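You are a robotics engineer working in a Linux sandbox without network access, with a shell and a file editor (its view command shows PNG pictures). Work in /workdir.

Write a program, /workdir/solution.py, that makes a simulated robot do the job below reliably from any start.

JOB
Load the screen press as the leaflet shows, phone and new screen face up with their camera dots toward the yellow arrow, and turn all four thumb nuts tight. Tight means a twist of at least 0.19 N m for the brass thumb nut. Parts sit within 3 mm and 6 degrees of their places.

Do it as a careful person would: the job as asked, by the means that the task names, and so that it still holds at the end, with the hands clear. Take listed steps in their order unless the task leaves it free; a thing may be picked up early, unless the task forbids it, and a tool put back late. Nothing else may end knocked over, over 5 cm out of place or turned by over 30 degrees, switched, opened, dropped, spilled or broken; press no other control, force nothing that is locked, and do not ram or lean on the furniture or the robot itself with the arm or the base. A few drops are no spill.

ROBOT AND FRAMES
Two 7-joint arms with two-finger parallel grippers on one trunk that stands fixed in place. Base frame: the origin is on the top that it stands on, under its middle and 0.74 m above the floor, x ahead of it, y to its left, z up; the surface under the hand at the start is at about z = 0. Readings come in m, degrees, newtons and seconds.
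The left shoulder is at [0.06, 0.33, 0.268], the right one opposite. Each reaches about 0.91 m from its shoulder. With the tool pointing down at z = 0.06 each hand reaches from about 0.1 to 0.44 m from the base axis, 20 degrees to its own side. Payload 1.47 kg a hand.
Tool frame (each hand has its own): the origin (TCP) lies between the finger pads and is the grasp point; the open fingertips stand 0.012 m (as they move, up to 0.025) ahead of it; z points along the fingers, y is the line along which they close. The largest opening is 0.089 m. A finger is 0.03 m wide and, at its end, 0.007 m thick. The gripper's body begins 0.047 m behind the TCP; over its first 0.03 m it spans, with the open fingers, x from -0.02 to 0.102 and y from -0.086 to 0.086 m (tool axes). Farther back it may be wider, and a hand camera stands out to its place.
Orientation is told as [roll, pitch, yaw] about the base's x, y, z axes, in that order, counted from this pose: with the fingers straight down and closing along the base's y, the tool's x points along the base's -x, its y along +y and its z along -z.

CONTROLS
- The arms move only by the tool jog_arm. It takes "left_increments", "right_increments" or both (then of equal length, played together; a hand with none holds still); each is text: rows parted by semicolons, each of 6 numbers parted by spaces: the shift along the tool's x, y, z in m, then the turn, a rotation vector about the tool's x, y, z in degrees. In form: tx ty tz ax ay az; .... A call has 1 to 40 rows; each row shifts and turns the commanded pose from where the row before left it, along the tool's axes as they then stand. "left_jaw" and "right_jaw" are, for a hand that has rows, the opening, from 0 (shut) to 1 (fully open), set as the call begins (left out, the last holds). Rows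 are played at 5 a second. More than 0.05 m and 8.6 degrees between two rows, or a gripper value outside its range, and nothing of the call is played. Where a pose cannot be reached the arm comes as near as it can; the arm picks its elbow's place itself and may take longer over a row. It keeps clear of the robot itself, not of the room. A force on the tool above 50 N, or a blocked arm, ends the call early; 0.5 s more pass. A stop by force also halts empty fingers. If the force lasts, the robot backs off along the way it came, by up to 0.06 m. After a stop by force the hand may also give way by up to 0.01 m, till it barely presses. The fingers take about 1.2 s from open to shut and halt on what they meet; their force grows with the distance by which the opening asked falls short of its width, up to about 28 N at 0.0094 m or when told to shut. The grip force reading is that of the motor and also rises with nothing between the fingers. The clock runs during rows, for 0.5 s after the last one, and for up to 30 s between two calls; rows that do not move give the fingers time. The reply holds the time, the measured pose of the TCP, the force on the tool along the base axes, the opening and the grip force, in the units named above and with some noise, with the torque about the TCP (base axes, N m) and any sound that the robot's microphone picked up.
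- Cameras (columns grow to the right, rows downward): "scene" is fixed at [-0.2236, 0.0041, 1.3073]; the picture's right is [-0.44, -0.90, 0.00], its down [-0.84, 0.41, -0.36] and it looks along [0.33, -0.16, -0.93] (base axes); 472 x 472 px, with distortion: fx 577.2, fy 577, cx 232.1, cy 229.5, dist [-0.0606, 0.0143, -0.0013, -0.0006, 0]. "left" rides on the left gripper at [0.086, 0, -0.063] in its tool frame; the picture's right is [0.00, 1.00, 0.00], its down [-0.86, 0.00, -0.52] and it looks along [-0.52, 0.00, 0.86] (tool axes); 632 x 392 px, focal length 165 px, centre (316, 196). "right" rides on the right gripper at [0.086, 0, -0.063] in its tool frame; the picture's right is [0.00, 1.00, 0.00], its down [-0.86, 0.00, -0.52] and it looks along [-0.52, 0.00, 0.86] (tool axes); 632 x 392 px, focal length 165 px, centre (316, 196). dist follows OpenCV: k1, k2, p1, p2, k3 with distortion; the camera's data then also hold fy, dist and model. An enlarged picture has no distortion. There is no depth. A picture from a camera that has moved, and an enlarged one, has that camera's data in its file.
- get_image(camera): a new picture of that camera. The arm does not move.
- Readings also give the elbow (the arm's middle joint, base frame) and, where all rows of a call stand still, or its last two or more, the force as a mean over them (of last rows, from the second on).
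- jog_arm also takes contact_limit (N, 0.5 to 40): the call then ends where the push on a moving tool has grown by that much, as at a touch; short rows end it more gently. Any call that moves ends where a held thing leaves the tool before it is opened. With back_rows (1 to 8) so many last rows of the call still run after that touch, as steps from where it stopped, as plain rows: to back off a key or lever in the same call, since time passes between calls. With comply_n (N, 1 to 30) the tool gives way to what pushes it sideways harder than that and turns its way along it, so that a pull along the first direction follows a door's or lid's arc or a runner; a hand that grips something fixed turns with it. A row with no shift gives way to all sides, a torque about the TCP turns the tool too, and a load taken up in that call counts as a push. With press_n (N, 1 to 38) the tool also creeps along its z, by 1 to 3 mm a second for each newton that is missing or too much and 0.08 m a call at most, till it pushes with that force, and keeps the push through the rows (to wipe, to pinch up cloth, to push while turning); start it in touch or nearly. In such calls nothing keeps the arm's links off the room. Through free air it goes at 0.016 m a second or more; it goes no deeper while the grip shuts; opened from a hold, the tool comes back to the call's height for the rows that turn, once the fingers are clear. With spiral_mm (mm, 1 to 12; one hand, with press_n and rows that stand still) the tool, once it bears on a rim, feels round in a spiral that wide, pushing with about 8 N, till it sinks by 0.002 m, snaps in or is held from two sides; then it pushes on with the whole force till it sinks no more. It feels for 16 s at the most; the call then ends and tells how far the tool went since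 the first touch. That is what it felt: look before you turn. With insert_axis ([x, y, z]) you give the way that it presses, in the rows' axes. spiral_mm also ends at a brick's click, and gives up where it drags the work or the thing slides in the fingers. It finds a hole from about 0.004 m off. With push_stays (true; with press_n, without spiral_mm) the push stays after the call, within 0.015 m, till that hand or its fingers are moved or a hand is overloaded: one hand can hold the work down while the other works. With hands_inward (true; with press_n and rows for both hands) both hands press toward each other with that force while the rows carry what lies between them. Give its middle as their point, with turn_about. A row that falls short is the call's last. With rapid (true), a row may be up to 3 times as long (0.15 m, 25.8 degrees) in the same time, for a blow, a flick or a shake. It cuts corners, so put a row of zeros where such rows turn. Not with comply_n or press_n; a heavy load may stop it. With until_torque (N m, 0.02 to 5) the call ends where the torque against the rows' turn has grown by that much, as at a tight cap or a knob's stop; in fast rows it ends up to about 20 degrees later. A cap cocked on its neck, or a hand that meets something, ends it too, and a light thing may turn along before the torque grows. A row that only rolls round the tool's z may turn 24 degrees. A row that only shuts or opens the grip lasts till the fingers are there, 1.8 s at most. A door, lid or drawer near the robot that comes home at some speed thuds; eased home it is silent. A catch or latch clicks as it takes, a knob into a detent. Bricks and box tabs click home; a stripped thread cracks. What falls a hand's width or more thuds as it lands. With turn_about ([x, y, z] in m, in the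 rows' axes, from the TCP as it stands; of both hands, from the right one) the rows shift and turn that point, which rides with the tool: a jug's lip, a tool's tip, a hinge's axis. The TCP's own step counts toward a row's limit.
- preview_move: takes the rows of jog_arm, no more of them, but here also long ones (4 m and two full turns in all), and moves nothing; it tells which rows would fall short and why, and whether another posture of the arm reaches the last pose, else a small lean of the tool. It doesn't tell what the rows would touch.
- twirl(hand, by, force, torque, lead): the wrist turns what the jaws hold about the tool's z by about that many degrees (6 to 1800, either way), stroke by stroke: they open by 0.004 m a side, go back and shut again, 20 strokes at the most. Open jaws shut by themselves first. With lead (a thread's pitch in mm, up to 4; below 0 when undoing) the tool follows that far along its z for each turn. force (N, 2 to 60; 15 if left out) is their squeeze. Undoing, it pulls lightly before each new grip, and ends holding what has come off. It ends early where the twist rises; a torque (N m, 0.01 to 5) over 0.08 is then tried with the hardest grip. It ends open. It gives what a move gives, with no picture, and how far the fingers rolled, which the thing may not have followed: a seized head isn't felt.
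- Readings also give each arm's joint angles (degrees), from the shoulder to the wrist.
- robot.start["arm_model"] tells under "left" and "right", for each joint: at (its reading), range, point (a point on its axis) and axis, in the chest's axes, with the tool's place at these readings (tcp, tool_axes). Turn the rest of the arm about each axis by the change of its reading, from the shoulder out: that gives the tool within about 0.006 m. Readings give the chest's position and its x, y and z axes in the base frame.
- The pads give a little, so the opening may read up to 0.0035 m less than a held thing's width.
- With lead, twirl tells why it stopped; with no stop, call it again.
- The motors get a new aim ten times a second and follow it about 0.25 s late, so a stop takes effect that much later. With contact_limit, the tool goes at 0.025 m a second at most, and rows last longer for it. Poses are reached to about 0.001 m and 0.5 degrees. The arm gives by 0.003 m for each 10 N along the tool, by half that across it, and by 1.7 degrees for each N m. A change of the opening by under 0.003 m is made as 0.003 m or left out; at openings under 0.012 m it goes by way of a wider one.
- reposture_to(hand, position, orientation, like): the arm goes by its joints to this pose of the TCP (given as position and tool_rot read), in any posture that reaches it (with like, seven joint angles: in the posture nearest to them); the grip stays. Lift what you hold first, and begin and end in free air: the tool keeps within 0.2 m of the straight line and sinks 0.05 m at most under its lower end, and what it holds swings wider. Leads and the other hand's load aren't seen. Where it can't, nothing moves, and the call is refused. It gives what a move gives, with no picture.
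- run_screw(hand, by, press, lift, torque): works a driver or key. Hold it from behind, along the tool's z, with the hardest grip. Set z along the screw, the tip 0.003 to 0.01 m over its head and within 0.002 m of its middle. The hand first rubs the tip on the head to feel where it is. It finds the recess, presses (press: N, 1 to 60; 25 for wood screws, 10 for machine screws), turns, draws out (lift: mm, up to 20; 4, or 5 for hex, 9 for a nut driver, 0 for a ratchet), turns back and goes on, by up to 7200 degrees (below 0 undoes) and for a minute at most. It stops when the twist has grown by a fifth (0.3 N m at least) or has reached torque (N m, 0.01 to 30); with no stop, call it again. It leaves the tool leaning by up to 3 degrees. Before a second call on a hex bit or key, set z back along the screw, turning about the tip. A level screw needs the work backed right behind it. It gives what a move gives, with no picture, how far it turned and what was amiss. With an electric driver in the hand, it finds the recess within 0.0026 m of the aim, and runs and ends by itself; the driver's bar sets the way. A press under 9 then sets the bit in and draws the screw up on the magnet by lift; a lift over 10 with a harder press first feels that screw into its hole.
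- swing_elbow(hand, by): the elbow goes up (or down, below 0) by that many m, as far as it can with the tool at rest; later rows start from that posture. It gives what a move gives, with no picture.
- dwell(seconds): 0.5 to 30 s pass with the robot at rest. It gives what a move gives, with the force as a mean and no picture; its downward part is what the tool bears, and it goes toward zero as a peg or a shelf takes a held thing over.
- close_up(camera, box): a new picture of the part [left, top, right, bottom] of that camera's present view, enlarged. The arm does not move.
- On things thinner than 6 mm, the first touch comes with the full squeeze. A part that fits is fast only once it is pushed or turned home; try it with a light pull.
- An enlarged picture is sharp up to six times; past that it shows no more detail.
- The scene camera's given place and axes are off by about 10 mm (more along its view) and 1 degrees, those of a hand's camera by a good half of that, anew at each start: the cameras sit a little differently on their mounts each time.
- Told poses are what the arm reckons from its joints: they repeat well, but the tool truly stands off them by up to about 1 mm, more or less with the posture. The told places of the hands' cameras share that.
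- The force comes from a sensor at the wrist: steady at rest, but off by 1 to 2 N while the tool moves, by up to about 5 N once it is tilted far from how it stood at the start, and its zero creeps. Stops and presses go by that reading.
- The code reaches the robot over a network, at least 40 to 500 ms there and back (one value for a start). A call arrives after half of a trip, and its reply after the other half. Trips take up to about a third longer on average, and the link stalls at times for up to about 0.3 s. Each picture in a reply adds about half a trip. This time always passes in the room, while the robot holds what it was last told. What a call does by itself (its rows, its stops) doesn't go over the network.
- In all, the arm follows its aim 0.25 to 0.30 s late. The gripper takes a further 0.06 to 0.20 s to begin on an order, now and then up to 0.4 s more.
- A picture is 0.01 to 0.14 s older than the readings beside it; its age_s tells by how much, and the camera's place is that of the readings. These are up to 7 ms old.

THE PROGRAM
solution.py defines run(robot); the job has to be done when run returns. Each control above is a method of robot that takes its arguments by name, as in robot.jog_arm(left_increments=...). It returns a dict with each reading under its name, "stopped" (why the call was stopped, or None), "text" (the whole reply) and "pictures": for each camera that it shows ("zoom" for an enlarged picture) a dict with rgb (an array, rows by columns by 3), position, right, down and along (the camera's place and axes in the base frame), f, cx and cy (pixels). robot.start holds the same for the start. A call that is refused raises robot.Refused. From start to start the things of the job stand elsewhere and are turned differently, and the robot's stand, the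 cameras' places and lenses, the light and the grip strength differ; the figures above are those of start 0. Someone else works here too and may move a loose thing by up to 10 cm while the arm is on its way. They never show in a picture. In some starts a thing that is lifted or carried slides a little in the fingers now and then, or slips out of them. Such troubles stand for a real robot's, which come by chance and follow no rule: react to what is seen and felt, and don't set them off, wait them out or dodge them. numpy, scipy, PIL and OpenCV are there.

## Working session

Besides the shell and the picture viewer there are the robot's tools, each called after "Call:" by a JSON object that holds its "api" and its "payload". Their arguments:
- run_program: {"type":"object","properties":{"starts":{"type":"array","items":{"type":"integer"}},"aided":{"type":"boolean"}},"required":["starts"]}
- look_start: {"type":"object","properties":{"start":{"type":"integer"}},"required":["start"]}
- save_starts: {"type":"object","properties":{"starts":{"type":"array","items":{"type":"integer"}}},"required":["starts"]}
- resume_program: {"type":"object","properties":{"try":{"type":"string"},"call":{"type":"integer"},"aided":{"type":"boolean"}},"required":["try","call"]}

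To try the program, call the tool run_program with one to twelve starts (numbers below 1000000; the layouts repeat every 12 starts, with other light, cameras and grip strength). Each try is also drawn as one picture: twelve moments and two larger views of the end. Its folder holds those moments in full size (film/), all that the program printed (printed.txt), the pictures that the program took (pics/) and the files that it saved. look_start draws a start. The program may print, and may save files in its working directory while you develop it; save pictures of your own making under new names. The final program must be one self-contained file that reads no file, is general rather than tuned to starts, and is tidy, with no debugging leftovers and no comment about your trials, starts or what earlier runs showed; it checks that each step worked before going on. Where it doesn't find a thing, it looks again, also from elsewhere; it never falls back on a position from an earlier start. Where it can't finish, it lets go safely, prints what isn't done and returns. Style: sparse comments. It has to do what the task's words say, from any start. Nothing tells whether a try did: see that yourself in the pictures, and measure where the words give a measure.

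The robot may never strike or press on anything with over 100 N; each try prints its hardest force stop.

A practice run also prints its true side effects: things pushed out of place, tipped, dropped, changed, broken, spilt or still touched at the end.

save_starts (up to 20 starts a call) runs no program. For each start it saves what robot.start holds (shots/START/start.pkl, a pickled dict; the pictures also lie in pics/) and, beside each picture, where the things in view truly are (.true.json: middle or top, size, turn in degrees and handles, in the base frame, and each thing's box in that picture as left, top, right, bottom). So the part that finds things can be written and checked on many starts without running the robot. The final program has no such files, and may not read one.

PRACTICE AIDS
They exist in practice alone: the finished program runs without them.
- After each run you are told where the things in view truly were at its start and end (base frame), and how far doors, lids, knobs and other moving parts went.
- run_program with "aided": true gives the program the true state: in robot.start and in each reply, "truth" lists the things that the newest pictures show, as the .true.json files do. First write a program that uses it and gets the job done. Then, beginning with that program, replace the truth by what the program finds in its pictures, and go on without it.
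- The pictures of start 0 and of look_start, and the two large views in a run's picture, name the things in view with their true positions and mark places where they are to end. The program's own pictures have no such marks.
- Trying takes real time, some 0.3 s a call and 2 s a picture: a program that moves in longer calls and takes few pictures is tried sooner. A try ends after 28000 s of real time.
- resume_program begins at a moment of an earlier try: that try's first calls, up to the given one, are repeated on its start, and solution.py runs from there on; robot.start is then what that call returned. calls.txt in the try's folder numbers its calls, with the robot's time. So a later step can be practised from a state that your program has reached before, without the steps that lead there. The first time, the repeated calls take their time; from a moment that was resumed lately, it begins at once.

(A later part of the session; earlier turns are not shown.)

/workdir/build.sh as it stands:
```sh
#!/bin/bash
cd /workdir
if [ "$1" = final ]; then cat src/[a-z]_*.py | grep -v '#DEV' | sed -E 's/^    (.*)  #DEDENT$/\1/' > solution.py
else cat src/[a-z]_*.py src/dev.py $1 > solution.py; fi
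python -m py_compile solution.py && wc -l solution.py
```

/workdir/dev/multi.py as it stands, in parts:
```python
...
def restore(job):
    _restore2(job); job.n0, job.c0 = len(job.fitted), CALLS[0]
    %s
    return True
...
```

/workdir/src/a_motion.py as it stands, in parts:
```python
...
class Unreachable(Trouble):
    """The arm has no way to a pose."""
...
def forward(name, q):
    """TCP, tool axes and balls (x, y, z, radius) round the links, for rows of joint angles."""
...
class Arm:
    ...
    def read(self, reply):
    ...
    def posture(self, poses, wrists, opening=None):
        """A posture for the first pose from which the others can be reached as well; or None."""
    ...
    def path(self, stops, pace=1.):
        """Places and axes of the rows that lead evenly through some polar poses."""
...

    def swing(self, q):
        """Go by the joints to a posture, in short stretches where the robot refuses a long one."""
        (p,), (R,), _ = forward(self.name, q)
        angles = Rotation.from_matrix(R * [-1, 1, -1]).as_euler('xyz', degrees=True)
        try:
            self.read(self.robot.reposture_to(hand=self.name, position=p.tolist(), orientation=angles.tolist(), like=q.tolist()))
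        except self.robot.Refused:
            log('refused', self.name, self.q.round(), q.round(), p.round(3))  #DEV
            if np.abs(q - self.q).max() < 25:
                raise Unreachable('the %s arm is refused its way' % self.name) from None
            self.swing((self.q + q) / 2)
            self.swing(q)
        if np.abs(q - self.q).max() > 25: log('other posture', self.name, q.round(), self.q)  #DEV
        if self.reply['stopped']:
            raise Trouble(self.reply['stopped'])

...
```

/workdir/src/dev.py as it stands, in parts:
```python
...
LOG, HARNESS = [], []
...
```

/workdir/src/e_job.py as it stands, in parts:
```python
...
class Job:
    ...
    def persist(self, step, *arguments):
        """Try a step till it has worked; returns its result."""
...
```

```bash
cd /workdir; sed -n 540,1060p src/e_job.py
```

```text
                        yield way
        elif not any(np.linalg.norm((way.p - part.p)[:2]) < .05 for way in self.missed):
            for arm, wrists in choices:
                yield from self.grips(arm, part, righting_grips(part), wrists, .002)
        poses = [*(lifting_grips(part) if part.toppled else plain_grips(part, LARGE_LEANS, floor)), *pinches(part)]
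        for arm, wrists in choices:
            yield from self.grips(arm, part, poses, wrists, -.002 if part.astray or part.tries > 2 else .002)

    def reach(self, ways, what, *strokes):
        """Go above the first of some ways that the robot can take, and from whose end it can make these strokes."""
        for way in itertools.islice(ways, 40):
            arm = way.arm
            arm.other.park()
            if arm.held is None and abs(arm.jaw - way.opening) > .002:
                arm.grip(way.opening)
            try:
                arm.travel(Pose(hover_over(way.p, way.R), way.R), way.q, [above(way.p, way.R), way.p, *(way.p + s for s in strokes)])
                return way
            except Unreachable:
                self.blocked.append(way)
        raise Unreachable('there is no way to ' + what)

    # -------- picking up

    def examine(self, arm, part):
        """Bring the pose of a part up to date by a look from two sides; returns the views."""
        kind = part.kind
        TAG[0] = 'hover ' + kind.name  #DEV
        views = [arm.eye.look(part.p, zoom_for(kind, False))] + arm.second_sight(part.p, zoom_for(kind, False))
        found = [new for new in recognise(views, self.room, [kind], self.fixtures(arm)) if new.covers(part)]
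        seen = best_of(found) if found else refine(part, views, .005)
        log('  seen', arm.name, seen.p.round(4), ((seen.p - part.p) * 1e3).round(1), round(seen.match, 2), len(views), len(found))  #DEV
        if seen.match < .55 or not any(looks_right(view, seen) for view in views) and not found:
            raise self.mislay(part, 'the %s is not where it was')
        part.p, part.R, part.match = seen.p, seen.R, seen.match
        return views

    def aim_closely(self, way, part, views):
        """Take a last look at a part from just above; returns the way to grip it, corrected by that."""
        arm, kind = way.arm, part.kind
        arm.go(hover_over(way.p, way.R, part.top + .035), way.R)
        TAG[0] = 'near ' + kind.name  #DEV
        view = arm.eye.look(part.p, zoom_for(kind, True))
        check = fit(part, [view], .004, (.01, .01, .0005, 0, 0, .2))
        seen = fit(part, views + [view], .002, (.003, .003, .0005, 0, 0, .1))
        log('  near', arm.polar(arm.pose)[3:].round(), ((check.p - part.p) * 1e3).round(1), round(check.match, 2), ((seen.p - part.p) * 1e3).round(1), round(seen.match, 2), arm.q.round())  #DEV
        if check.match < .45 or np.linalg.norm((check.p - part.p)[:2]) > .003:
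            raise self.mislay(part, 'the %s has moved')
        spin = np.eye(3) if kind.round else seen.R @ part.R.T
        way = way._replace(p=seen.p + spin @ (way.p - part.p), R=spin @ way.R)
        part.p, part.R = seen.p, seen.R
        return way

    def pick(self, part, place):
        """Take a part up; returns the hand that holds it. One that lies astray has just been looked at from all sides."""
        kind, views = part.kind, []
        part.tries += 1
        log(kind.name, part.p.round(3), part.R[:, 2].round(2), round(part.match, 2), 'try', part.tries, 'call', CALLS[0])  #DEV
        for _ in range(4):
            way = self.reach(self.grip_plans(part, place), 'grip the ' + kind.name)
            arm = way.arm
            if part.astray or part.tries > 2:
                if arm.feel_down(above(way.p, way.R), way.R, 5):
                    self.missed.append(way)
                    raise self.mislay(part, 'the hand meets something above the %s')
                break
            if views and views[0].eye is arm.eye:
                way = self.aim_closely(way, part, views)
                break
            views = self.examine(arm, part)
        else:
            raise Trouble('neither hand gets at the %s' % kind.name)
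        self.take(way, part)
        self.loose.remove(part)
        TAG[0] = 'gripped ' + kind.name  #DEV
        if not kind.round:
            arm.first_sight = arm.sight_held()
            arm.allow_for(arm.held, arm.first_sight, .004)
            self.in_doubt |= arm.press.covers(part) and bool(self.fitted)
        arm.rise()
        return arm

    def take(self, way, part):
        """Go down round a part, feeling for the ground where the fingertips come near it, and close the fingers."""
        arm, p, R = way[:3]
        held = part.seen_from(way)
        width, thin = span(held), part.kind.height < THIN
        arm.settle(above(p, R, (arm.p - p) @ way_up(p, R)), R, .0004)
        growth = max(0, lowest_point(way, arm.opening) - lowest_point(way, width))
        probing = part.astray and lowest_point(way, width) < part.foot + .002
        if part.astray: log('  take', arm.name, arm.polar(arm.pose)[3:].round(), (held.p * 1e3).round(1), round(width, 4), round(arm.opening, 4), probing, arm.q.round())  #DEV
        if arm.feel_down(above(p, R, -(growth + .004) * probing), R, 4, .002 if part.astray else .03):
            rise = (arm.p - p) @ way_up(p, R) + growth + (-.0007 if thin else .0004)
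            log('   touched', round(rise * 1e3, 1), ((arm.p - p) * 1e3).round(1), arm.force.round(1))  #DEV
            p = above(p, R, rise)
            held = part.seen_from(Pose(p, R)) if rise > .0015 else held
            if not bites(held, .0008):
                self.missed.append(way)
                raise self.mislay(part, 'the fingers meet something beside the %s')
        elif probing:
            p = p + (.0008, 0, -.0012)[part.tries % 3] * UP
        arm.settle(p, R)
        arm.grip(width - (.0065 if thin else .0095))
        if not -.004 < arm.opening - width < .0018 + .002 * part.tilted:
            log('   opening', arm.opening)  #DEV
            arm.grip(way.opening)
            self.missed.append(way)
            raise self.mislay(part, 'the fingers do not close on the %s')
        arm.hold(squared(held))

    # -------- sliding

    def is_stuck(self, part):
        """Whether a part has withstood two more tries at gripping it."""
        return part.tries % 3 == 2 and (part.astray or part.tries > 3)

    def strokes(self, part):
        """Shifts that take a part clear of its neighbours without running it into any, the best first."""
        press, kind, ring = self.left.press, part.kind, circle(1, count=160)
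        others = [other for other in self.obstacles(self.left) if other is not part and np.linalg.norm(other.p - part.p) < .25]
        rim = part.at(kind.hull if kind.round else ring / np.abs(ring).max(1)[:, None] * [kind.length / 2, kind.width / 2, 0])
        below = part.p * [1, 1, 0] + BED / 2 * UP
        on_press = part.foot > BED - .005 and press.distance(below) < 0
        tall = [other for other in others if other.kind not in (RIB, BOARD) and other.top > (BED + .001) * on_press]

        uphill = part.R[:, 1] * np.sign(part.R[2, 1]) * (abs(part.R[2, 1]) > .07 and kind in SHEETS)

        def gaps(P, parts):
            return np.min([trunk_distance(P) / 4, self.room.distance(P) / 4] + [other.distance(P) for other in parts], 0)

        found = []
        for way in map(level, heading(part.R[:, 0]) + np.arange(0, 360, 22.5)):
            front = rim[part.distance(rim + .002 * way) > part.distance(rim) + .0006]
            least = np.minimum(gaps(front, others), 0) - .001
            for length in np.arange(.004, .085, .004):
                off_press = press.distance(below + length * way) > max(-.005, press.distance(below) + .001)
                if on_press and off_press or (gaps(front + length * way, others) < least).any():
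                    break
                room = gaps((rim + length * way) * [1, 1, 0] + (BED * on_press + .004) * UP, tall)
                crowding = np.sqrt(np.mean(np.maximum(.024 - room, 0) ** 2))
                leaning = np.interp(length * way @ uphill, [-.045, -.01, 0, .022], [0, .006, .006, 0])
                found.append((crowding + leaning + length / 25 + self.random.normal(0, .0004), length * way))
        return [stroke for _, stroke in sorted(found, key=lambda pair: pair[0]) if np.linalg.norm(stroke) > .007]

    def slidings(self, part, stroke, pushing):
        """The ways to bring the fingertips to a part for a stroke."""
        others = [other for other in self.obstacles(self.left) if other is not part]
        options = []
        for cost, (p, R) in pushes(part, stroke, self.floor_under(part)) if pushing else touches(part, stroke):
            gaps = [finger_room(Pose(p + share * stroke, R), 0, others) for share in (0, .35, .7)]
            if min(gaps) > .0004:
                options.append((cost - min(*gaps, .008) * 500, Pose(p, R), .001))
        for arm, wrists in self.choices(part.p):
            yield from (way for way in self.ranked(arm, options, wrists)
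                        if arm.approach(Pose(way.p + stroke, way.R), way.opening, wrists))

    def nudge(self, part):
        """Slide a part that the fingers cannot get round: push it from behind, or else drag it by a light press on its top."""
        part.tries += 1
        for stroke, pushing in itertools.product(self.strokes(part)[:12], (True, False)):
            with contextlib.suppress(Unreachable):
                arm, p, R = self.reach(self.slidings(part, stroke, pushing), 'slide it', stroke)[:3]
                break
        else:
            self.blocked = []
            raise self.mislay(part, 'there is no way to slide the %s')
        self.loose.remove(part)
        self.expect(part.kind, part.p + stroke, part.tries)
        self.in_doubt |= arm.press.covers(part) and bool(self.fitted)
        log('NUDGE', part.kind.name, 'push' if pushing else 'drag', part.p.round(3), stroke.round(3), arm.name, arm.polar(arm.pose)[3:].round(), 'call', CALLS[0])  #DEV
        met = arm.feel_down(above(p, R), R) or arm.feel_down(above(p, R, -.002 if pushing else -.008), R, 2, .002)
        log('   met', met, ((arm.p - p) * 1e3).round(1), arm.force.round(1))  #DEV
        if pushing and arm.p[2] < p[2] + .004:
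            arm.move(arm.p + .0006 * UP)
            arm.move(arm.p + stroke + .002 * unit(stroke), step=.0022, contact_limit=6)
        elif met and not pushing and arm.p[2] < p[2] + .012:
            arm.move(arm.p + stroke, step=.0022, press_n=3, insert_axis=(-R[2]).tolist())
        log('   slid', ((arm.p - p) * 1e3).round(1), arm.force.round(1), arm.q.round(), [l[:60] for l in arm.reply['text'].split('\n') if 'short' in l or 'reach' in l])  #DEV
        arm.rise()

    # -------- setting down

    def is_bare(self, patch):
        """Whether some points lie on open bench, away from the robot's columns and off the trays."""
        gaps = [part.distance(patch) for part in self.loose + [self.left.press]] + [self.room.leaflet_distance(patch) - .01]
        gaps += [rest.distance(patch + RISER * UP) - .004 for rest in self.rests]
        gaps += [post_distance(patch, base, .15, 1) for base in SHOULDER.values()]
        tones = (view.sample(view.pixel(patch)) for view in self.overview if view.sees(patch).all())
        return np.min(gaps) > .008 and any((np.linalg.norm(some[:, 1:], axis=1) > .18).mean() < .03 for some in tones)

    def free_spots(self, arm, kind):
        """Places and headings for a part on the bench some way apart, those on the arm's side of the press first."""
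        grid = np.array([[x, y, 0] for x in np.linspace(-1, 1, 13) for y in np.linspace(-1, 1, 7)])
        grid *= np.maximum([kind.length / 2 + .005, kind.width / 2 + .018, 0], .028)
        spots = [np.array([x, y, 0]) for x in np.arange(.18, .44, .02) for y in np.arange(-.66, .26, .02)]
        middle, used = .7 * HOME[arm.name] + .3 * arm.press.p, [way.p * [1, 1, 0] for way in self.missed]
        spots.sort(key=lambda spot: np.linalg.norm(spot - middle))
        for spot, angle in itertools.product(spots, (0,) if kind.round else (0, 90)):
            if all(np.linalg.norm(spot - p) > .055 for p in used) and self.is_bare(spot + grid @ turn(UP, angle)):
                used.append(spot)
                yield spot, angle

    def set_downs(self, arm):
        """The ways to put the held part on a free rest of its size, to stand it on the bench, or else to lay it there."""
        held, kind, others = arm.held, arm.held.kind, self.obstacles(arm)
        rests = [standing(kind, rest.p, heading(rest.R[:, 0]) + angle) for rest in self.rests for angle in (0, 180)
                 if abs(rest.kind.width - kind.width) < .001 and not any(rest.covers(part) for part in self.loose)]
        rests.sort(key=lambda rest: np.linalg.norm(rest.p - SHOULDER[arm.name]) + 2 * np.linalg.norm(rest.p - arm.press.p))
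        spots = list(itertools.islice(self.free_spots(arm, kind), 12))
        present = arm.wrists_of(arm.q)
        for tilt, choosy in ((0, False), (90, True), (90, False), (180, False))[:4 if kind.round else 1]:
            height = (kind.width if tilt == 90 else kind.height) / 2
            targets = rests + [Part(kind, spot + height * UP, turn(UP, angle + back) @ turn([0, 1, 0], tilt))
                               for spot, angle in spots for back in (0, 180)[:1 if kind.round else 2]]
            for wrists, target in itertools.product((present, PLAIN if present is FOLDED else FOLDED), targets):
                ways = self.placings(arm, held, target if kind.round else edge_first(target, held), others, wrists)
                yield from itertools.islice((way for way in ways if not choosy or self.can_right(held.within(way))), 3)

    def can_right(self, part):
        return any(any(self.grips(arm, part, righting_grips(part), arm.usual, .005)) for arm in self.arms)

    def set_aside(self, arm):
        """Put the held part down, to be gripped anew."""
        kind = arm.held.kind
        way = self.reach(self.set_downs(arm), 'set the %s down' % kind.name)
        arm.go(above(way.p, way.R), way.R)
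        if not arm.feel_down(above(way.p, way.R, .005), way.R, 3, .004):
            arm.feel_down(above(way.p, way.R, -.004), way.R, 2, .001)
        log('  aside', arm.name, arm.held.within(way).p.round(3), arm.held.within(way).R[:, 2].round(2), arm.polar(arm.pose)[3:].round(), ((arm.p - way.p) * 1e3).round(1), arm.force.round(1), 'call', CALLS[0])  #DEV
        self.expect(kind, arm.held.within(way).p)
        arm.release(way.opening + .003)

    def turn_over(self, giver):
        """Pass the held sheet to the other hand, which takes it from its far side; returns that hand."""
        taker, held, kind = giver.other, giver.held, giver.held.kind
        wide, toward = kind.width + .02, MEETING_HEADING + 180 * (giver is self.left)
        fingers = -held.p @ held.R[:, 0]
        aim = [fingers - math.copysign(.038, fingers), 0, kind.height / 2 + .005]
        for R, side in itertools.product((tool_axes(toward, -70), tool_axes(toward + 180, 70)), (0, 180)):
            shown = Part(kind, MEETING, R @ held.R)
            far = shown.R @ turn([1, 0, 0], 180) @ tool_axes(side, -40)
            poses = Pose(MEETING - R @ held.p, R), grip_pose(shown, far, shown.at(aim), -FINGER / 2, 0)
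            waits = [Pose(p - .09 * axes[:, 2], axes) for p, axes in poses]
            postures = [arm.posture(pair, arm.usual, wide) for arm, *pair in zip((giver, taker), waits, poses)]
            if far[2, 2] < -.2 and all(q is not None for q in postures):
                break
        else:
            raise Unreachable('the hands cannot meet')
        taker.park()
        taker.grip(wide)
        for arm, wait, q in zip((giver, taker), waits, postures):
            arm.travel(wait, q)
        log('  meeting', [(a.polar(a.pose)[3:].round(), a.q.round()) for a in (giver, taker)], aim)  #DEV
        giver.go(*poses[0])
        if not taker.feel_down(*poses[1], 5):
            taker.settle(*poses[1], .0005)
            taker.grip(kind.width - .0095)
        log('  passing', ((taker.p - poses[1].p) * 1e3).round(1), taker.opening, taker.force, giver.force)  #DEV
        passed = abs(taker.opening - kind.width + .001) < .003
        (giver if passed else taker).grip(wide)
        if passed:
            taker.hold(Part(kind, MEETING, shown.R @ turn([1, 0, 0], 180)).seen_from(poses[1]))
            giver.hold(None)
        for arm, wait in zip((giver, taker), waits):
            arm.go(*wait)
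        if not passed:
            raise Trouble('the other hand does not get the %s' % kind.name)
        return taker

    def seat(self, arm, place):
        """Bring the held part home and let go of it."""
        kind = place.kind
        for attempt in range(3):
            way = self.reach(self.seatings(arm, arm.held, place), 'seat the ' + kind.name)
            TAG[0] = 'carried ' + kind.name  #DEV
            slid, moved = arm.has_slid(), not self.press_stands(arm)
            if moved:
                self.find_press_again(arm)
            if slid or moved:
                way = self.reach(self.seatings(arm, arm.held, place), 'seat the ' + kind.name)
            p, R = way.p + .0012 * bool(attempt) * level(180 * attempt + 45), way.R
            entry = max(GUIDE_TOPS.get(kind, BED + .021) - arm.held.within(way).foot, 0) + SLIDE + .002
            arm.go(p + (entry + .003) * UP, R)
            arm.settle(p + entry * UP, R, .0004)
            if self.lower(arm, p, R):
                log('  seated', round(heading(R[:, 0])), arm.q.round())  #DEV
                return arm.release(way.opening)
            arm.rise()
        self.in_doubt = True
        raise Trouble('the %s does not go in' % kind.name)

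    def lower(self, arm, p, R):
        """Lower a held part, feeling for its way in; tells whether it got home, given that it may have slid."""
        kind, aim = arm.held.kind, p - .004 * UP
        arm.rest()
        idle = arm.force
        for _ in range(4):
            met = arm.feel_down(aim, R)
            if not arm.grips_still():
                raise Trouble('the %s has slipped out' % kind.name)
            push = (arm.force - idle) * [1, 1, 0]
            log('   lower', met, ((arm.p - p) * 1e3).round(1), (arm.force - idle).round(1))  #DEV
            if kind is BAR and arm.p[2] - p[2] < .012:
                arm.feel_down(p, R, 2, .001)  # it is on its studs, and feeling round would drag the plate
                break
            if met and kind not in SHEETS and arm.p[2] - p[2] > .0005:
                arm.jog([np.zeros(6)] * 2, press_n=8, spiral_mm=5, insert_axis=(-arm.R[2]).tolist())
                log('   spiral', ((arm.p - p) * 1e3).round(1), arm.force.round(1), str(arm.reply['stopped'])[30:60])  #DEV
                break
            if arm.p[2] - p[2] < .003 or np.linalg.norm(push) < .6:
                break
            aim[:2] = arm.p[:2] + .0008 * unit(push)[:2]
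            arm.move(np.r_[aim[:2], arm.p[2] + .001], R)
        return arm.p[2] - p[2] < SLIDE

    # -------- checking

    def sits(self, arm, target):
        """Whether the camera shows a part at a pose."""
        TAG[0] = 'check ' + target.kind.name  #DEV
        views = [arm.eye.look(target.p, zoom_for(target.kind, False))]
        return is_shown(target, views) or is_shown(target, views + arm.second_sight(target.p, zoom_for(target.kind, False)))

    def audit(self):
        """Look whether the pegs and the top layer are still in, and whether the next part has gone in by itself."""
        arm = min(self.arms, key=lambda arm: np.linalg.norm(arm.p - arm.press.p))
        self.find_press_again(arm)
        TAG[0] = 'audit'  #DEV
        views = [view for side in heading(arm.press.R[:, 0]) + np.array([180, 270, 0, 90])
                 for view in self.look_round(arm, arm.press.p, side, .13, (.05, .025, 0))]

        def shown(place):
            target = self.landing(arm, place)
            return peg_shows(target, views) if place.kind is PEG else any(is_shown(target, [view]) for view in views)

        free = not any(place.kind is BAR for place in self.fitted)
        layers = [place for place in self.fitted if place.kind in SHEETS and free]
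        out = [place for place in layers[-1:] if not shown(place)]
        pegs = [place for place in self.fitted if place.kind is PEG and not shown(place)]
        if pegs and free:
            self.loose += [place.within(arm.press) for place in layers if place not in out]
            out = layers
        out += pegs
        log('AUDIT', len(views), [(place.kind.name, place.p.round(3)) for place in out])  #DEV
        self.fitted, self.in_doubt = [place for place in self.fitted if place not in out], False
        self.clues += [Clue(place.kind, arm.press.p, WIDE, 0) for place in out]
        due = self.todo[0]
        if not out and self.lacks(due.kind) > 0 and shown(due):
            self.loose.append(self.landing(arm, due))

    # -------- tightening

    def turnings(self, nut):
        """The ways to put the fingers round a nut on its stud, those that leave room for long strokes first."""
        for arm in sorted(self.arms, key=lambda arm: np.linalg.norm(arm.p - arm.press.p)):
            p = nut.within(arm.press).p + (.0055 - NUT.height / 2 + tip_depth(NUT.width)) * UP
            ways = [arm.approach(Pose(p, tool_axes(-side)), NUT.width + .011, arm.usual[:1]) for side in range(0, 360, 10)]
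            strokes = []
            for k, way in enumerate(ways):
                ahead = [ways[(k + n) % 36] for n in range(22)]
                room = len(list(itertools.takewhile(lambda pair: all(pair) and abs(pair[0].q[6] - pair[1].q[6]) < 30,
                                                    zip(ahead, ahead[1:]))))
                if room > 8:
                    strokes.append((arm.effort(Pose(p, way.R)) - room, k))
            yield from (ways[k] for _, k in sorted(strokes)[:4])

    def tighten(self, nut):
        """Turn a nut down till its twist is reached. Less is asked for once the fingers keep slipping."""
        way = self.reach(self.turnings(nut), 'turn a thumb nut')
        if not self.press_stands(way.arm):
            self.find_press_again(way.arm)
            way = self.reach(self.turnings(nut), 'turn a thumb nut')
        arm = way.arm
        arm.go(way.p + .018 * UP, way.R)
        if arm.feel_down(way.p, way.R, 4):
            raise Trouble('the fingers do not get round a thumb nut')
        for twist in TWISTS:
            arm.settle(way.p, way.R, .0004)
            reply = arm.read(self.robot.twirl(hand=arm.name, by=1080, force=15, torque=twist, lead=1.))
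            log('   twirl', twist, round(heading(way.R[:, 0])), ((arm.p - way.p) * 1e3).round(1), arm.q.round(), [line for line in reply['text'].split('\n') if line.startswith(('fingers', 'strokes', 'stopped'))], reply['t'], arm.torque)  #DEV
            arm.grip(way.opening)
            if 'torque asked' in reply['text']:
                arm.rise()
                if not self.sits(arm, nut.within(arm.press)):
                    raise Trouble('a thumb nut stops short of its bar')
                return
            if 'on nothing' in reply['text']:
                break
            arm.roll(30 - (heading(way.R[:, 0]) - heading(arm.R[:, 0]) + 30) % 360)
        raise Trouble('a thumb nut does not get tight')

    # -------- the course of the work

    def recover(self, trouble):
        """After a trouble, get both hands free and up, and note what has been dropped."""
        for arm in self.arms:
            if self.fitted and arm.p[2] < .1 and not isinstance(trouble, Unreachable):
                self.in_doubt |= arm.press.distance(arm.p * [1, 1, 0]) < .02
            if arm.held and not arm.grips_still():
                log('LOST', arm.held.kind.name, arm.p)  #DEV
                self.last_seen[arm.held.kind] = arm.p
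                self.clues.insert(0, Clue(arm.held.kind, arm.p, WIDE, 0))
                arm.hold(None)
            arm.rise()
            if arm.held:
                self.set_aside(arm)

    def persist(self, step, *arguments):
        """Try a step till it has worked; returns its result."""
        trouble = None
        for _ in range(10):
            try:
                if trouble:
                    self.recover(trouble)
                return step(*arguments)
            except (Trouble, self.robot.Refused) as error:
                log('TROUBLE', error)  #DEV
                trouble = error
        raise Hopeless(trouble)

    def fit_part(self, place):
        """Fetch a part and bring it to a place, or to where it can be gripped better."""
        parts = [part for part in self.loose if part.kind is place.kind]
        part = min(parts, key=lambda part: part.tries // 3 + (-.5 if part.astray else part.match < .62) + part.p[1] / 10)
        if self.is_stuck(part):
            return self.nudge(part)
        arm = self.pick(part, None if part.face_down else place)
        if part.face_down:
            return self.set_aside(self.turn_over(arm) if abs(arm.held.R[1, 2]) < .2 else arm)
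        if not any(self.seatings(arm, arm.held, place)):
            return self.set_aside(arm)
        self.seat(arm, place)
        target = self.landing(arm, place)
        if not self.sits(arm, target):
            self.in_doubt = True
            return self.expect(place.kind, target.p)
        self.enter(place)
        if place.kind is SLEEVE and self.todo[0].kind is BAR:
            self.in_doubt |= not all(self.sits(arm, top.within(arm.press)) for top in self.fitted if top.kind is PLATE)

    def clear_away(self, part):
        if self.is_stuck(part):
            return self.nudge(part)
        self.set_aside(self.pick(part, None))

    def enter(self, place):
        """Count a place as filled, a nut once it is tight. The last nut may have eased the others."""
        if place.kind is NUT:
            earlier = [other for other in self.fitted if other.kind is NUT]
            for nut in [place] + earlier * (len(earlier) == NUT.count - 1):
                self.persist(self.tighten, nut)
        self.fitted.append(place)
        self.blocked, self.missed, self.searches[place.kind] = [], [], 0

    def advance(self):
        """Do the one thing that is due next."""
        due, arm = self.todo[0], self.left
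        self.dismissed += [part for part in self.loose if part.tries > PATIENCE]
        self.loose = [part for part in self.loose if part.tries <= PATIENCE]
        self.clues = [clue for clue in self.clues if self.lacks(clue.kind) > 0]
        home = [(part, place) for part, place in itertools.product(self.loose, self.todo)
                if part.kind is place.kind is due.kind and not part.face_down and is_near(part, self.landing(arm, place))]
        on_press = [part for part in self.loose if arm.press.distance(part.p * [1, 1, 0]) < .001]
        strays = [part for part in on_press if part.kind is not due.kind or part.kind in SHEETS]
        if self.clues:
            self.follow_up(self.clues[0])
        elif home:
            self.loose.remove(home[0][0])
            self.enter(home[0][1])
        elif strays:
            self.clear_away(max(strays, key=lambda part: part.p[2]))
        elif self.in_doubt and not on_press:
            self.audit()
        elif not any(part.kind is due.kind for part in self.loose):
            self.search(due.kind)
        else:
            self.fit_part(due)

    def work(self):
        if not restore(self):  #DEV
            self.persist(self.survey)  #DEDENT
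        for _ in range(12 * len(self.places)):
            snapshot(self)  #DEV
            self.persist(self.advance)
            if not self.todo:
                return
        raise Hopeless('the work makes no headway')

    def stand_clear(self):
        """Put down what is still held, and take the hands away."""
        for arm in self.arms:
            with contextlib.suppress(Trouble, self.robot.Refused):
                if arm.held:
                    arm.rise()
                    self.set_aside(arm)
            with contextlib.suppress(Trouble, self.robot.Refused):
                if arm.held:
                    arm.feel_down(arm.p * [1, 1, 0], arm.R)
                    arm.release(arm.opening + .01)
                arm.rise()
                arm.park()


def run(robot):
    robot = Counted(robot)  #DEV
    job = Job(robot)
    try:
        job.work()
    except Hopeless as reason:
        left = collections.Counter(place.kind.name for place in job.todo)
        print('Stopped: %s. Not done: %s.' % (reason, ', '.join('%d x %s' % (n, name) for name, n in left.items())))
    finally:  #DEV
        dump()  #DEV
    job.stand_clear()
```

```bash
cd /workdir; grep -h refused runs/048*/log.txt | cut -c1-200 | sort | uniq -c | sort -rn | head -60; grep -n -B12 -A12 'refused left' runs/048_start315/log.txt | cut -c1-220 | head -120; ls dev
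```

```text
      1 refused right [-44. -30.   1. 153.   0.  57.  11.] [ 55. -23. -83. 126. 154. -59.  -0.] [ 0.28 -0.54  0.18]
      1 refused right [-17. -33. -26. 153. -16.  59.  36.] [ 55. -23. -83. 126. 154. -59.  -0.] [ 0.28 -0.54  0.18]
      1 refused right [ 65. -56. -73. 131. 127. -79.  -4.] [-44. -30.   0. 153.   0.  57.  -0.] [ 0.28 -0.54  0.18]
      1 refused right [ 65. -56. -73. 131. 127. -79.  -4.] [ 10. -43. -36. 142.  63. -11.  -2.] [ 0.429 -0.657  0.447]
      1 refused right [ 37. -49. -54. 136.  96. -45.  -4.] [ 10. -43. -36. 142.  63. -11.  -2.] [ 0.429 -0.657  0.447]
      1 refused right [ 18. -28. -54. 139.  68.   1.  19.] [ 55. -23. -83. 126. 154. -59.  -0.] [ 0.28 -0.54  0.18]
      1 refused right [ 18. -28. -54. 139.  68.   1.  19.] [ 36. -25. -68. 133. 111. -29.   9.] [ 0.36  -0.698  0.22 ]
      1 refused right [  4. -26. -40. 139.  79.  -0.   4.] [ 55. -23. -83. 126. 154. -59.  -0.] [ 0.28 -0.54  0.18]
      1 refused right [  4. -26. -40. 139.  79.  -0.   4.] [ 29. -24. -62. 133. 116. -30.   2.] [ 0.351 -0.691  0.233]
      1 refused left [-14. -38.   7. 158.   5.  60. 107.] [ 77. -22. -68. 133. 156. -58.  -0.] [0.33 0.36 0.18]
      1 refused left [ 97. -57. -67. 138. 128. -79.  33.] [ 45. -48. -33. 148.  64. -10.  17.] [0.525 0.347 0.425]
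      1 refused left [ 97. -57. -67. 138. 128. -79.  33.] [ -6. -38.   0. 158.   0.  60.   0.] [0.33 0.36 0.18]
      1 refused left [ 96. -56. -67. 138. 129. -78.  30.] [ 45. -47. -34. 148.  65.  -9.  15.] [0.527 0.348 0.421]
      1 refused left [ 96. -56. -67. 138. 129. -78.  30.] [ -6. -38.   0. 158.   0.  60.   0.] [0.33 0.36 0.18]
      1 refused left [ 96. -56. -67. 138. 128. -78. -13.] [ 45. -47. -33. 148.  64.  -9.  -6.] [0.526 0.346 0.422]
      1 refused left [ 96. -56. -67. 138. 128. -78. -13.] [ -6. -38.   0. 158.   0.  60.   0.] [0.33 0.36 0.18]
      1 refused left [ 93. -48. -68. 137. 134. -72.  10.] [ 43. -43. -34. 147.  67.  -6.   5.] [0.534 0.349 0.396]
      1 refused left [ 93. -48. -68. 137. 134. -72.  10.] [ -6. -38.   0. 158.   0.  60.   0.] [0.33 0.36 0.18]
      1 refused left [ 88. -40. -69. 135. 140. -67.  30.] [ 41. -39. -35. 147.  70.  -3.  15.] [0.539 0.355 0.371]
      1 refused left [ 88. -40. -69. 135. 140. -67.  30.] [ -6. -38.   0. 158.   0.  60.   0.] [0.33 0.36 0.18]
      1 refused left [ 86. -34. -70. 134. 144. -64.  15.] [ 40. -36. -35. 146.  72.  -2.   8.] [0.542 0.358 0.354]
      1 refused left [ 86. -34. -70. 134. 144. -64.  15.] [ -6. -38.   0. 158.   0.  60.   0.] [0.33 0.36 0.18]
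      1 refused left [ 80. -27. -69. 134. 151. -60.  12.] [ 37. -32. -34. 146.  76.  -0.   6.] [0.544 0.37  0.332]
      1 refused left [ 80. -27. -69. 134. 151. -60.  12.] [ -6. -38.   0. 158.   0.  60.   0.] [0.33 0.36 0.18]
      1 refused left [ 80. -27. -68. 134. 151. -60. -16.] [ 37. -33. -34. 146.  75.  -0.  -8.] [0.543 0.369 0.334]
      1 refused left [ 80. -27. -68. 134. 151. -60. -16.] [ -6. -38.   0. 158.   0.  60.   0.] [0.33 0.36 0.18]
      1 refused left [ 78. -23. -68. 133. 155. -59.  12.] [ 36. -30. -34. 146.  78.   1.   6.] [0.545 0.376 0.321]
      1 refused left [ 78. -23. -68. 133. 155. -59.  12.] [ -6. -38.   0. 158.   0.  60.   0.] [0.33 0.36 0.18]
      1 refused left [ 77. -23. -68. 133. 155. -59.  10.] [ 35. -30. -34. 146.  77.   1.   5.] [0.544 0.376 0.321]
      1 refused left [ 77. -23. -68. 133. 155. -59.  10.] [ -6. -38.   0. 158.   0.  60.   0.] [0.33 0.36 0.18]
      1 refused left [ 77. -22. -69. 132. 156. -58.  -0.] [ 35. -30. -34. 145.  78.   1.  -0.] [0.545 0.379 0.319]
      1 refused left [ 77. -22. -69. 132. 156. -58.  -0.] [ -6. -38.   0. 158.   0.  60.   0.] [0.33 0.36 0.18]
      1 refused left [ 74. -20. -67. 133. 158. -58.   9.] [ 34. -29. -34. 145.  79.   1.   5.] [0.544 0.383 0.315]
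      1 refused left [ 74. -20. -67. 133. 158. -58.   9.] [ -6. -38.   0. 158.   0.  60.   0.] [0.33 0.36 0.18]
      1 refused left [ 68. -50. -49. 143.  98. -41.  24.] [ 45. -48. -33. 148.  64. -10.  17.] [0.525 0.347 0.425]
      1 refused left [ 68. -49. -49. 143.  98. -40. -10.] [ 45. -47. -33. 148.  64.  -9.  -6.] [0.526 0.346 0.422]
      1 refused left [ 68. -48. -49. 143.  99. -40.  22.] [ 45. -47. -34. 148.  65.  -9.  15.] [0.527 0.348 0.421]
      1 refused left [ 66. -43. -50. 142. 102. -37.   6.] [ 43. -43. -34. 147.  67.  -6.   5.] [0.534 0.349 0.396]
      1 refused left [ 66. -40. -52. 141. 104. -36.  24.] [ 41. -39. -35. 147.  70.  -3.  15.] [0.539 0.355 0.371]
      1 refused left [ 62. -34. -52. 140. 109. -32.  10.] [ 40. -36. -35. 146.  72.  -2.   8.] [0.542 0.358 0.354]
      1 refused left [ 58. -29. -52. 139. 114. -30.   8.] [ 37. -32. -34. 146.  76.  -0.   6.] [0.544 0.37  0.332]
      1 refused left [ 58. -29. -51. 140. 114. -30. -13.] [ 37. -33. -34. 146.  75.  -0.  -8.] [0.543 0.369 0.334]
      1 refused left [ 57. -27. -52. 139. 116. -29.   8.] [ 36. -30. -34. 146.  78.   1.   6.] [0.545 0.376 0.321]
      1 refused left [ 56. -26. -51. 139. 116. -29.   7.] [ 35. -30. -34. 146.  77.   1.   5.] [0.544 0.376 0.321]
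      1 refused left [ 55. -25. -51. 139. 118. -28.  -1.] [ 35. -30. -34. 145.  78.   1.  -0.] [0.545 0.379 0.319]
      1 refused left [ 54. -25. -50. 139. 118. -28.   7.] [ 34. -29. -34. 145.  79.   1.   5.] [0.544 0.383 0.315]
      1 refused left [ 30. -30. -29. 146.  80.   2.  54.] [ 77. -22. -68. 133. 156. -58.  -0.] [0.33 0.36 0.18]
      1 refused left [ 30. -30. -29. 146.  80.   2.  54.] [ 53. -26. -49. 139. 118. -28.  27.] [0.48  0.434 0.229]
      1 refused left [ 112.   64. -128.  154.   46.   81.   12.] [ 53.  13. -64. 156.  23.  71.   6.] [0.19  0.32  0.035]
      1 refused left [ 112.   64. -128.  154.   46.   81.   12.] [ -6. -38.   0. 158.   0.  60.   0.] [0.33 0.36 0.18]
50-SLID 2.5 0.002
51-   mark 1 [0.4 0. ] 0.98
52-   lower True [-0.2  0.   1.1] [-2.2 -0.1  0.8]
53-  seated 0 [126.  51. -64. 110.  56.  57.  36.]
54-  check bed mat [ 1.  -0.5 -0.2] 0.1 0.8 True
55-phone [0.164 0.046 0.016] [0. 0. 1.] 0.85 try 1 call 266
56-  seen left [0.1644 0.046  0.0164] [0.7 0.3 0.4] 0.87 2 1
57-  near [-9.  0.  0.] [ 0.3 -0.1  0.8] 0.89 [ 0.  -0.   0.1] 0.87 [171.  83. -97. 155.  81.  87.   6.]
58-   held [ 0.6 -0.5 -1.1] [-0.   0.4  0. ] 0.9 0.058
59-preview left [ 170.   82. -111.  152.   68.   93.    7.] 5 [ 0.232 -0.172  0.041] 0 left hand would fall short: row 2 (row 2: the arm would meet the robot's body; short by 0.028 m and 1.0 degrees; another posture of t
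60-preview left [ 170.   82. -111.  152.   68.   93.    7.] 6 [ 0.232 -0.172  0.041] 0 left hand would fall short: row 2 (row 2: the arm would meet the robot's body; short by 0.047 m and 2.0 degrees; another posture of t
61-preview left [ 170.   82. -111.  152.   68.   93.    7.] 6 [ 0.232 -0.172  0.041] 0 left hand would fall short: row 2 (row 2: the arm would meet the robot's body; short by 0.047 m and 2.0 degrees; another posture of t
62:refused left [ 112.   64. -128.  154.   46.   81.   12.] [ -6. -38.   0. 158.   0.  60.   0.] [0.33 0.36 0.18]
63:refused left [ 112.   64. -128.  154.   46.   81.   12.] [ 53.  13. -64. 156.  23.  71.   6.] [0.19  0.32  0.035]
64-   held [ 2.3  0.4 -1.6] [-0.   1.9  0.1] 0.12 0.058
65-   mark 1 [ 0.  -0.4] 0.97
66-   lower True [ 0.5 -0.2 22.2] [ 0.3 -0.   0.2]
67-   held [ 1.1 -0.1 -3.9] [-0.   0.9 -0. ] 0.12 0.058
68-   mark 1 [0.4 0. ] 0.97
69-   lower True [ 0.2  0.6 21.9] [-0.   0.8  1.1]
70-   lower True [-0.4  0.6 22.1] [0.  0.1 0. ]
71-   held [ 0.6 -0.8 -2.9] [-0.   0.4 -0. ] 0.14 0.058
72-   mark 1 [ 0.  -0.4] 0.97
73-   lower True [ 0.5 -0.2 21.2] [ 0. -0. -0.]
74-TROUBLE the phone does not go in
75-  aside left [ 0.149 -0.044  0.017] [0. 0. 1.] [-9.  0. -0.] [ 0.1  0.2 19.3] [-0.3  0.2 -1.4] call 344
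after.py
all.pkl
cal.pkl
cases.py
collect.py
column.py
data.py
droponly.py
drops.py
e1.py
e2.py
e3.py
ed.py
endtruth.py
ex_cam.py
ex_kin.py
ex_lib.py
fake.py
flip.py
held.py
last.py
leaf.pkl
lg.py
lower.py
mild.py
mont.py
multi.py
nat.py
off0left.npy
off0r.npy
off0right.npy
pics.py
probe.py
replay.py
sag.py
seq.py
seqv.py
sheets.pkl
sheets.py
show.py
sil.py
state.py
t1.py
t10.py
t11.py
t12.py
t13.py
t14.py
t15.py
t16.py
t17.py
t18.py
t19.py
t2.py
t20.py
t21.py
t22.py
t23.py
t24.py
t25.py
t26.py
t27.py
t28.py
t3.py
t30.py
t31.py
t32.py
t33.py
t34.py
t35.py
t36.py
t37.py
t38.py
t39.py
t4.py
t40.py
t41.py
t42.py
t43.py
t44.py
t45.py
t46.py
t47.py
t48.py
t49.py
t5.py
t50.py
t51.py
t52.py
t53.py
t54.py
t55.py
t56.py
t57.py
t58.py
t59.py
t6.py
t60.py
t61.py
t62.py
t63.py
t64.py
t65.py
t7.py
t70.py
t71.py
t8.py
t9.py
takes.py
trace.py
world.py
```

```bash
cd /workdir; cat > dev/t72.py <<'E'
import sys; sys.path.insert(0,'/workdir')
import numpy as np
exec(open('/workdir/src/a_motion.py').read())
np.set_printoptions(precision=3, suppress=True, linewidth=200)
a=np.array([112,64,-128,154,46,81,12.]); b=np.array([-6,-38,0,158,0,60,0.])
def show(a,b):
    q=np.linspace(a,b,7); p,R,_=forward('left',q)
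    for i in range(7): print('   ',q[i].round(),p[i],R[i][:,2].round(2))
print('direct'); show(a,b)
m=(a+b)/2
for mode in (0,1):
    mm=m.copy()
    while forward('left',mm)[0][0,2]<.19:
        mm[3]-=3; mm[5]+=3*mode*-1*(-1)*0.5
    print('mode',mode); show(a,mm); show(mm,b)
E
python dev/t72.py; sed -n 1,12p runs/048_start315/calls.txt | cut -c1-200; grep -n reposture runs/048_start315/calls.txt | cut -c1-250; cat dev/state.py
```

```text
direct
    [ 112.   64. -128.  154.   46.   81.   12.] [0.333 0.358 0.181] [ 0.01  0.   -1.  ]
    [  92.   47. -107.  155.   38.   78.   10.] [0.26  0.39  0.086] [-0.41 -0.11 -0.91]
    [ 73.  30. -85. 155.  31.  74.   8.] [0.203 0.364 0.041] [-0.62 -0.28 -0.73]
    [ 53.  13. -64. 156.  23.  70.   6.] [0.194 0.319 0.035] [-0.66 -0.37 -0.65]
    [ 33.  -4. -43. 157.  15.  67.   4.] [0.229 0.295 0.06 ] [-0.57 -0.37 -0.73]
    [ 14. -21. -21. 157.   8.  64.   2.] [0.286 0.309 0.109] [-0.33 -0.28 -0.9 ]
    [ -6. -38.   0. 158.   0.  60.   0.] [0.331 0.358 0.18 ] [ 0.  0. -1.]
mode 0
    [ 112.   64. -128.  154.   46.   81.   12.] [0.333 0.358 0.181] [ 0.01  0.   -1.  ]
    [ 102.   56. -117.  147.   42.   79.   11.] [0.346 0.373 0.158] [-0.15  0.02 -0.99]
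    [  92.   47. -107.  141.   38.   78.   10.] [0.365 0.378 0.137] [-0.26  0.   -0.96]
    [ 82.  38. -96. 134.  34.  76.   9.] [0.392 0.373 0.123] [-0.32 -0.04 -0.95]
    [ 73.  30. -85. 127.  31.  74.   8.] [0.428 0.363 0.123] [-0.31 -0.09 -0.95]
    [ 63.  22. -75. 121.  27.  72.   7.] [0.473 0.352 0.145] [-0.24 -0.14 -0.96]
    [ 53.  13. -64. 114.  23.  70.   6.] [0.521 0.346 0.194] [-0.11 -0.2  -0.97]
    [ 53.  13. -64. 114.  23.  70.   6.] [0.521 0.346 0.194] [-0.11 -0.2  -0.97]
    [ 43.   4. -53. 121.  19.  69.   5.] [0.483 0.343 0.179] [-0.15 -0.28 -0.95]
    [ 33.  -4. -43. 129.  15.  67.   4.] [0.449 0.336 0.177] [-0.15 -0.32 -0.94]
    [ 24. -12. -32. 136.  12.  65.   3.] [0.416 0.33  0.182] [-0.13 -0.31 -0.94]
    [ 14. -21. -21. 143.   8.  64.   2.] [0.386 0.33  0.187] [-0.09 -0.26 -0.96]
    [  4. -30. -11. 151.   4.  62.   1.] [0.358 0.339 0.187] [-0.04 -0.15 -0.99]
    [ -6. -38.   0. 158.   0.  60.   0.] [0.331 0.358 0.18 ] [ 0.  0. -1.]
mode 1
    [ 112.   64. -128.  154.   46.   81.   12.] [0.333 0.358 0.181] [ 0.01  0.   -1.  ]
    [ 102.   56. -117.  147.   42.   83.   11.] [0.335 0.362 0.155] [-0.19 -0.02 -0.98]
    [  92.   47. -107.  141.   38.   84.   10.] [0.341 0.357 0.136] [-0.35 -0.08 -0.93]
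    [ 82.  38. -96. 134.  34.  86.   9.] [0.354 0.345 0.126] [-0.45 -0.15 -0.88]
    [ 73.  30. -85. 127.  31.  88.   8.] [0.375 0.33  0.132] [-0.49 -0.21 -0.84]
    [ 63.  22. -75. 121.  27.  90.   7.] [0.403 0.317 0.155] [-0.49 -0.26 -0.83]
    [ 53.  13. -64. 114.  23.  92.   6.] [0.434 0.312 0.2  ] [-0.43 -0.31 -0.85]
    [ 53.  13. -64. 114.  23.  92.   6.] [0.434 0.312 0.2  ] [-0.43 -0.31 -0.85]
    [ 43.   4. -53. 121.  19.  86.   5.] [0.41  0.317 0.186] [-0.42 -0.35 -0.84]
    [ 33.  -4. -43. 129.  15.  81.   4.] [0.389 0.317 0.181] [-0.37 -0.37 -0.85]
    [ 24. -12. -32. 136.  12.  76.   3.] [0.371 0.318 0.182] [-0.3  -0.34 -0.89]
    [ 14. -21. -21. 143.   8.  70.   2.] [0.356 0.324 0.184] [-0.21 -0.28 -0.94]
    [  4. -30. -11. 151.   4.  65.   1.] [0.343 0.336 0.184] [-0.1  -0.16 -0.98]
    [ -6. -38.   0. 158.   0.  60.   0.] [0.331 0.358 0.18 ] [ 0.  0. -1.]
1 0.7 s preview_move
2 3.2 s jog_arm
3 3.6 s preview_move
4 9.5 s jog_arm
5 9.8 s close_up
6 10.4 s preview_move
7 13.1 s jog_arm
8 13.4 s close_up
9 14.0 s preview_move
10 16.5 s jog_arm
11 16.9 s close_up
12 17.5 s preview_move
42:42 64.1 s reposture_to
226:226 357.6 s reposture_to
293:293 452.0 s reposture_to
294:294 454.0 s reposture_to
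295:295 456.6 s reposture_to
358:358 546.7 s reposture_to
373:373 562.2 s reposture_to
412:412 623.1 s reposture_to
import pickle,sys,base64,zlib,cv2,numpy as np
d='/workdir/runs/'+sys.argv[1]; S=pickle.load(open(d+'/snaps.pkl','rb'))
if len(sys.argv)<3: print({c:s['n'] for c,s in S.items()}); sys.exit()
s=S[int(sys.argv[2])]
s['views']=[dict(k,truth=None,rgb=cv2.imencode('.jpg',cv2.imdecode(np.frombuffer(k['rgb'],np.uint8),1))[1].tobytes()) for k in pickle.load(open(d+'/views.pkl','rb')) if k['tag']=='survey']
open('/tmp/state.py','w').write('STATE = %r\n'%base64.b85encode(zlib.compress(pickle.dumps(s))))
```

```bash
cd /workdir; python - <<'E'
s=open('src/a_motion.py').read()
s=s.replace('''    def swing(self, q):
        """Go by the joints to a posture, in short stretches where the robot refuses a long one."""''','''    def swing(self, q, halvings=3):
        """Go by the joints to a posture. A way that the robot refuses is halved, with the elbow opened so that the hand stays up."""''')
s=s.replace('''            if np.abs(q - self.q).max() < 25:
                raise Unreachable('the %s arm is refused its way' % self.name) from None
            self.swing((self.q + q) / 2)
            self.swing(q)
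''','''            if not halvings:
                raise Unreachable('the %s arm is refused its way' % self.name) from None
            middle = (self.q + q) / 2
            while middle[3] > 90 and forward(self.name, middle)[0][0, 2] < min(self.p[2], p[2]):
                middle[3] -= 3
            self.swing(middle, halvings - 1)
            self.swing(q, halvings - 1)
''')
open('src/a_motion.py','w').write(s)
E
python dev/state.py 048_start315; python dev/state.py 048_start315 266
cat /tmp/state.py > /tmp/h.py; cat >> /tmp/h.py <<'E'
def work(self):
    restore(self)
    for _ in range(2):
        self.persist(self.advance)
    print('\n'.join(LOG))
Job.work = work
E
./build.sh /tmp/h.py; sed -n 262,270p runs/048_start315/calls.txt
```

```text
{79: 0, 115: 1, 147: 2, 185: 3, 217: 4, 266: 5, 390: 5, 408: 5, 454: 6, 495: 7, 531: 8, 569: 9, 590: 9, 623: 10, 655: 11, 686: 12, 721: 13, 762: 14, 799: 15, 867: 16, 925: 17, 977: 18, 1084: 19}
2258 solution.py
262 407.0 s jog_arm
263 408.4 s jog_arm
264 410.1 s jog_arm
265 412.1 s jog_arm
266 412.5 s close_up
267 414.6 s jog_arm
268 415.0 s preview_move
269 417.4 s jog_arm
270 417.8 s close_up
```

Call:
{"api": "resume_program", "payload": {"try": "048_start315", "call": 266}}

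```text
start 315: the program ran to its end; ended at 552 s after 91 calls; force stops 0; side effects: none; picture: runs/049_start315/film.png
truly, at the start (base frame, m): blue bed mat middle [0.149, -0.043, 0.015], turned -99.0 degrees; purple phone body middle [0.164, 0.046, 0.017], turned -99.0 degrees; new glass screen middle [0.185, -0.286, 0.014], turned -90.0 degrees; yellow cushion pad middle [0.185, -0.376, 0.015], turned -90.0 degrees; silver pressure plate middle [0.186, -0.466, 0.017], turned -90.0 degrees; red stop peg middle [0.397, -0.095, 0.016], turned -47.0 degrees; white spacer sleeve middle [0.436, 0.146, 0.012], turned 135.0 degrees; red stop peg middle [0.401, -0.257, 0.016], turned 118.0 degrees; white spacer sleeve middle [0.271, -0.058, 0.012], turned -147.0 degrees; red stop peg middle [0.415, 0.008, 0.016], turned -9.0 degrees; white spacer sleeve middle [0.314, 0.219, 0.012], turned 121.0 degrees; red stop peg middle [0.402, 0.06, 0.016], turned -92.0 degrees; white spacer sleeve middle [0.4, -0.148, 0.012], turned -17.0 degrees; green cross bar middle [0.296, -0.334, 0.017], turned -86.0 degrees; green cross bar middle [0.337, -0.331, 0.017], turned -86.0 degrees; orange job token middle [0.343, 0.159, 0.016], turned -80.0 degrees
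truly, at the end (base frame, m): blue bed mat middle [0.233, -0.172, 0.018], turned -90.0 degrees; purple phone body middle [0.232, -0.172, 0.023], turned -90.0 degrees; new glass screen middle [0.232, -0.172, 0.028], turned -90.0 degrees; yellow cushion pad middle [0.185, -0.376, 0.015], turned -90.0 degrees; silver pressure plate middle [0.186, -0.466, 0.017], turned -90.0 degrees; red stop peg middle [0.206, -0.206, 0.022], turned -8.0 degrees; white spacer sleeve middle [0.436, 0.146, 0.012], turned 135.0 degrees; red stop peg middle [0.166, -0.19, 0.022], turned 159.0 degrees; white spacer sleeve middle [0.271, -0.058, 0.012], turned -147.0 degrees; red stop peg middle [0.258, -0.139, 0.022], turned -39.0 degrees; white spacer sleeve middle [0.314, 0.219, 0.012], turned 121.0 degrees; red stop peg middle [0.299, -0.154, 0.022], turned -118.0 degrees; white spacer sleeve middle [0.4, -0.148, 0.012], turned -17.0 degrees; green cross bar middle [0.296, -0.334, 0.017], turned -86.0 degrees; green cross bar middle [0.337, -0.331, 0.017], turned -86.0 degrees; orange job token middle [0.343, 0.159, 0.016], turned -80.0 degrees
phone [0.164 0.046 0.016] [0. 0. 1.] 0.85 try 1 call 266
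  seen left [0.1644 0.046  0.0168] [0.7 0.4 0.8] 0.88 2 1
  near [-9. -0.  0.] [ 0.3 -0.2  0.6] 0.91 [ 0.  -0.1  0.1] 0.88 [171.  83. -97. 155.  81.  87.   6.]
   held [ 0.2 -0.5 -0.5] [0.  0.1 0.4] 0.9 0.058
preview left [ 170.   82. -111.  152.   68.   93.    8.] 5 [ 0.232 -0.172  0.041] 0 left hand would fall short: row 2 (row 2: the arm would meet the robot's body; short by 0.033 m and 1.0 degrees; another posture of the arm reaches the last pose)
preview left [ 170.   82. -111.  152.   68.   93.    8.] 6 [ 0.232 -0.172  0.041] 0 left hand would fall short: row 2 (row 2: the arm would meet the robot's body; short by 0.048 m and 1.0 degrees; another posture of the arm reaches the last pose)
preview left [ 170.   82. -111.  152.   68.   93.    8.] 6 [ 0.232 -0.172  0.041] 0 left hand would fall short: row 2 (row 2: the arm would meet the robot's body; short by 0.048 m and 2.0 degrees; another posture of the arm reaches the last pose)
refused left [ 112.   64. -128.  154.   45.   81.   12.] [ -6. -38.   0. 158.   0.  60.   0.] [0.33 0.36 0.18]
refused left [ 112.   64. -128.  154.   45.   81.   12.] [ 53.  13. -64. 114.  23.  71.   6.] [0.52  0.349 0.195]
   held [-0.3 -0.5  2.9] [ 0.  -0.1  0.2] 0.94 0.058
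   mark 1 [0.4 0. ] 0.97
   lower True [0.1 0.1 2.9] [ 0.3 -0.3  0.3]
  seated 0 [ 41.  31.  32. 114. -24.  42.  87.]
  check phone [-0.1 -0.2  0.4] 0.2 0.87 True
new screen [ 0.184 -0.286  0.014] [0. 0. 1.] 0.89 try 1 call 314
  seen right [ 0.1837 -0.2862  0.0142] [-0.1  0.   0.4] 0.84 2 1
  near [ 0. -0.  0.] [ 0.1 -0.  -0.4] 0.89 [ 0.1 -0.  -0.3] 0.84 [102. -40. -58. 174. 128. -44. -86.]
   held [ 1.4 -0.7 -0.1] [0.  0.4 0.1] 0.89 0.058
   held [ 1.2 -0.7  0.3] [-0.   0.3  0.1] 0.85 0.058
   mark 1 [0.8 0. ] 0.88
   lower True [0.1 0.3 1. ] [ 0.  -0.1 -1. ]
  seated 0 [149. -21. -92. 151. 140. -35. -90.]
  check new screen [ 0.2 -0.  -0.3] 0.1 0.87 True
Counter()
```

```bash
cd /workdir; ./build.sh final; grep -nE 'TAG|KEPT|CALLS|log\(|DEV|truth|open\(|pickle' solution.py; python -m pyflakes solution.py 2>&1 | head; cp solution.py old/final_050.py; cp -r src old/src_050; awk 'length>140' solution.py | wc -l
```

```text
2144 solution.py
482:        logs = np.log(cv2.GaussianBlur(self.rgb * self.eye.gains, (0, 0), .7) + 8)
python3.13: No module named pyflakes
0
```

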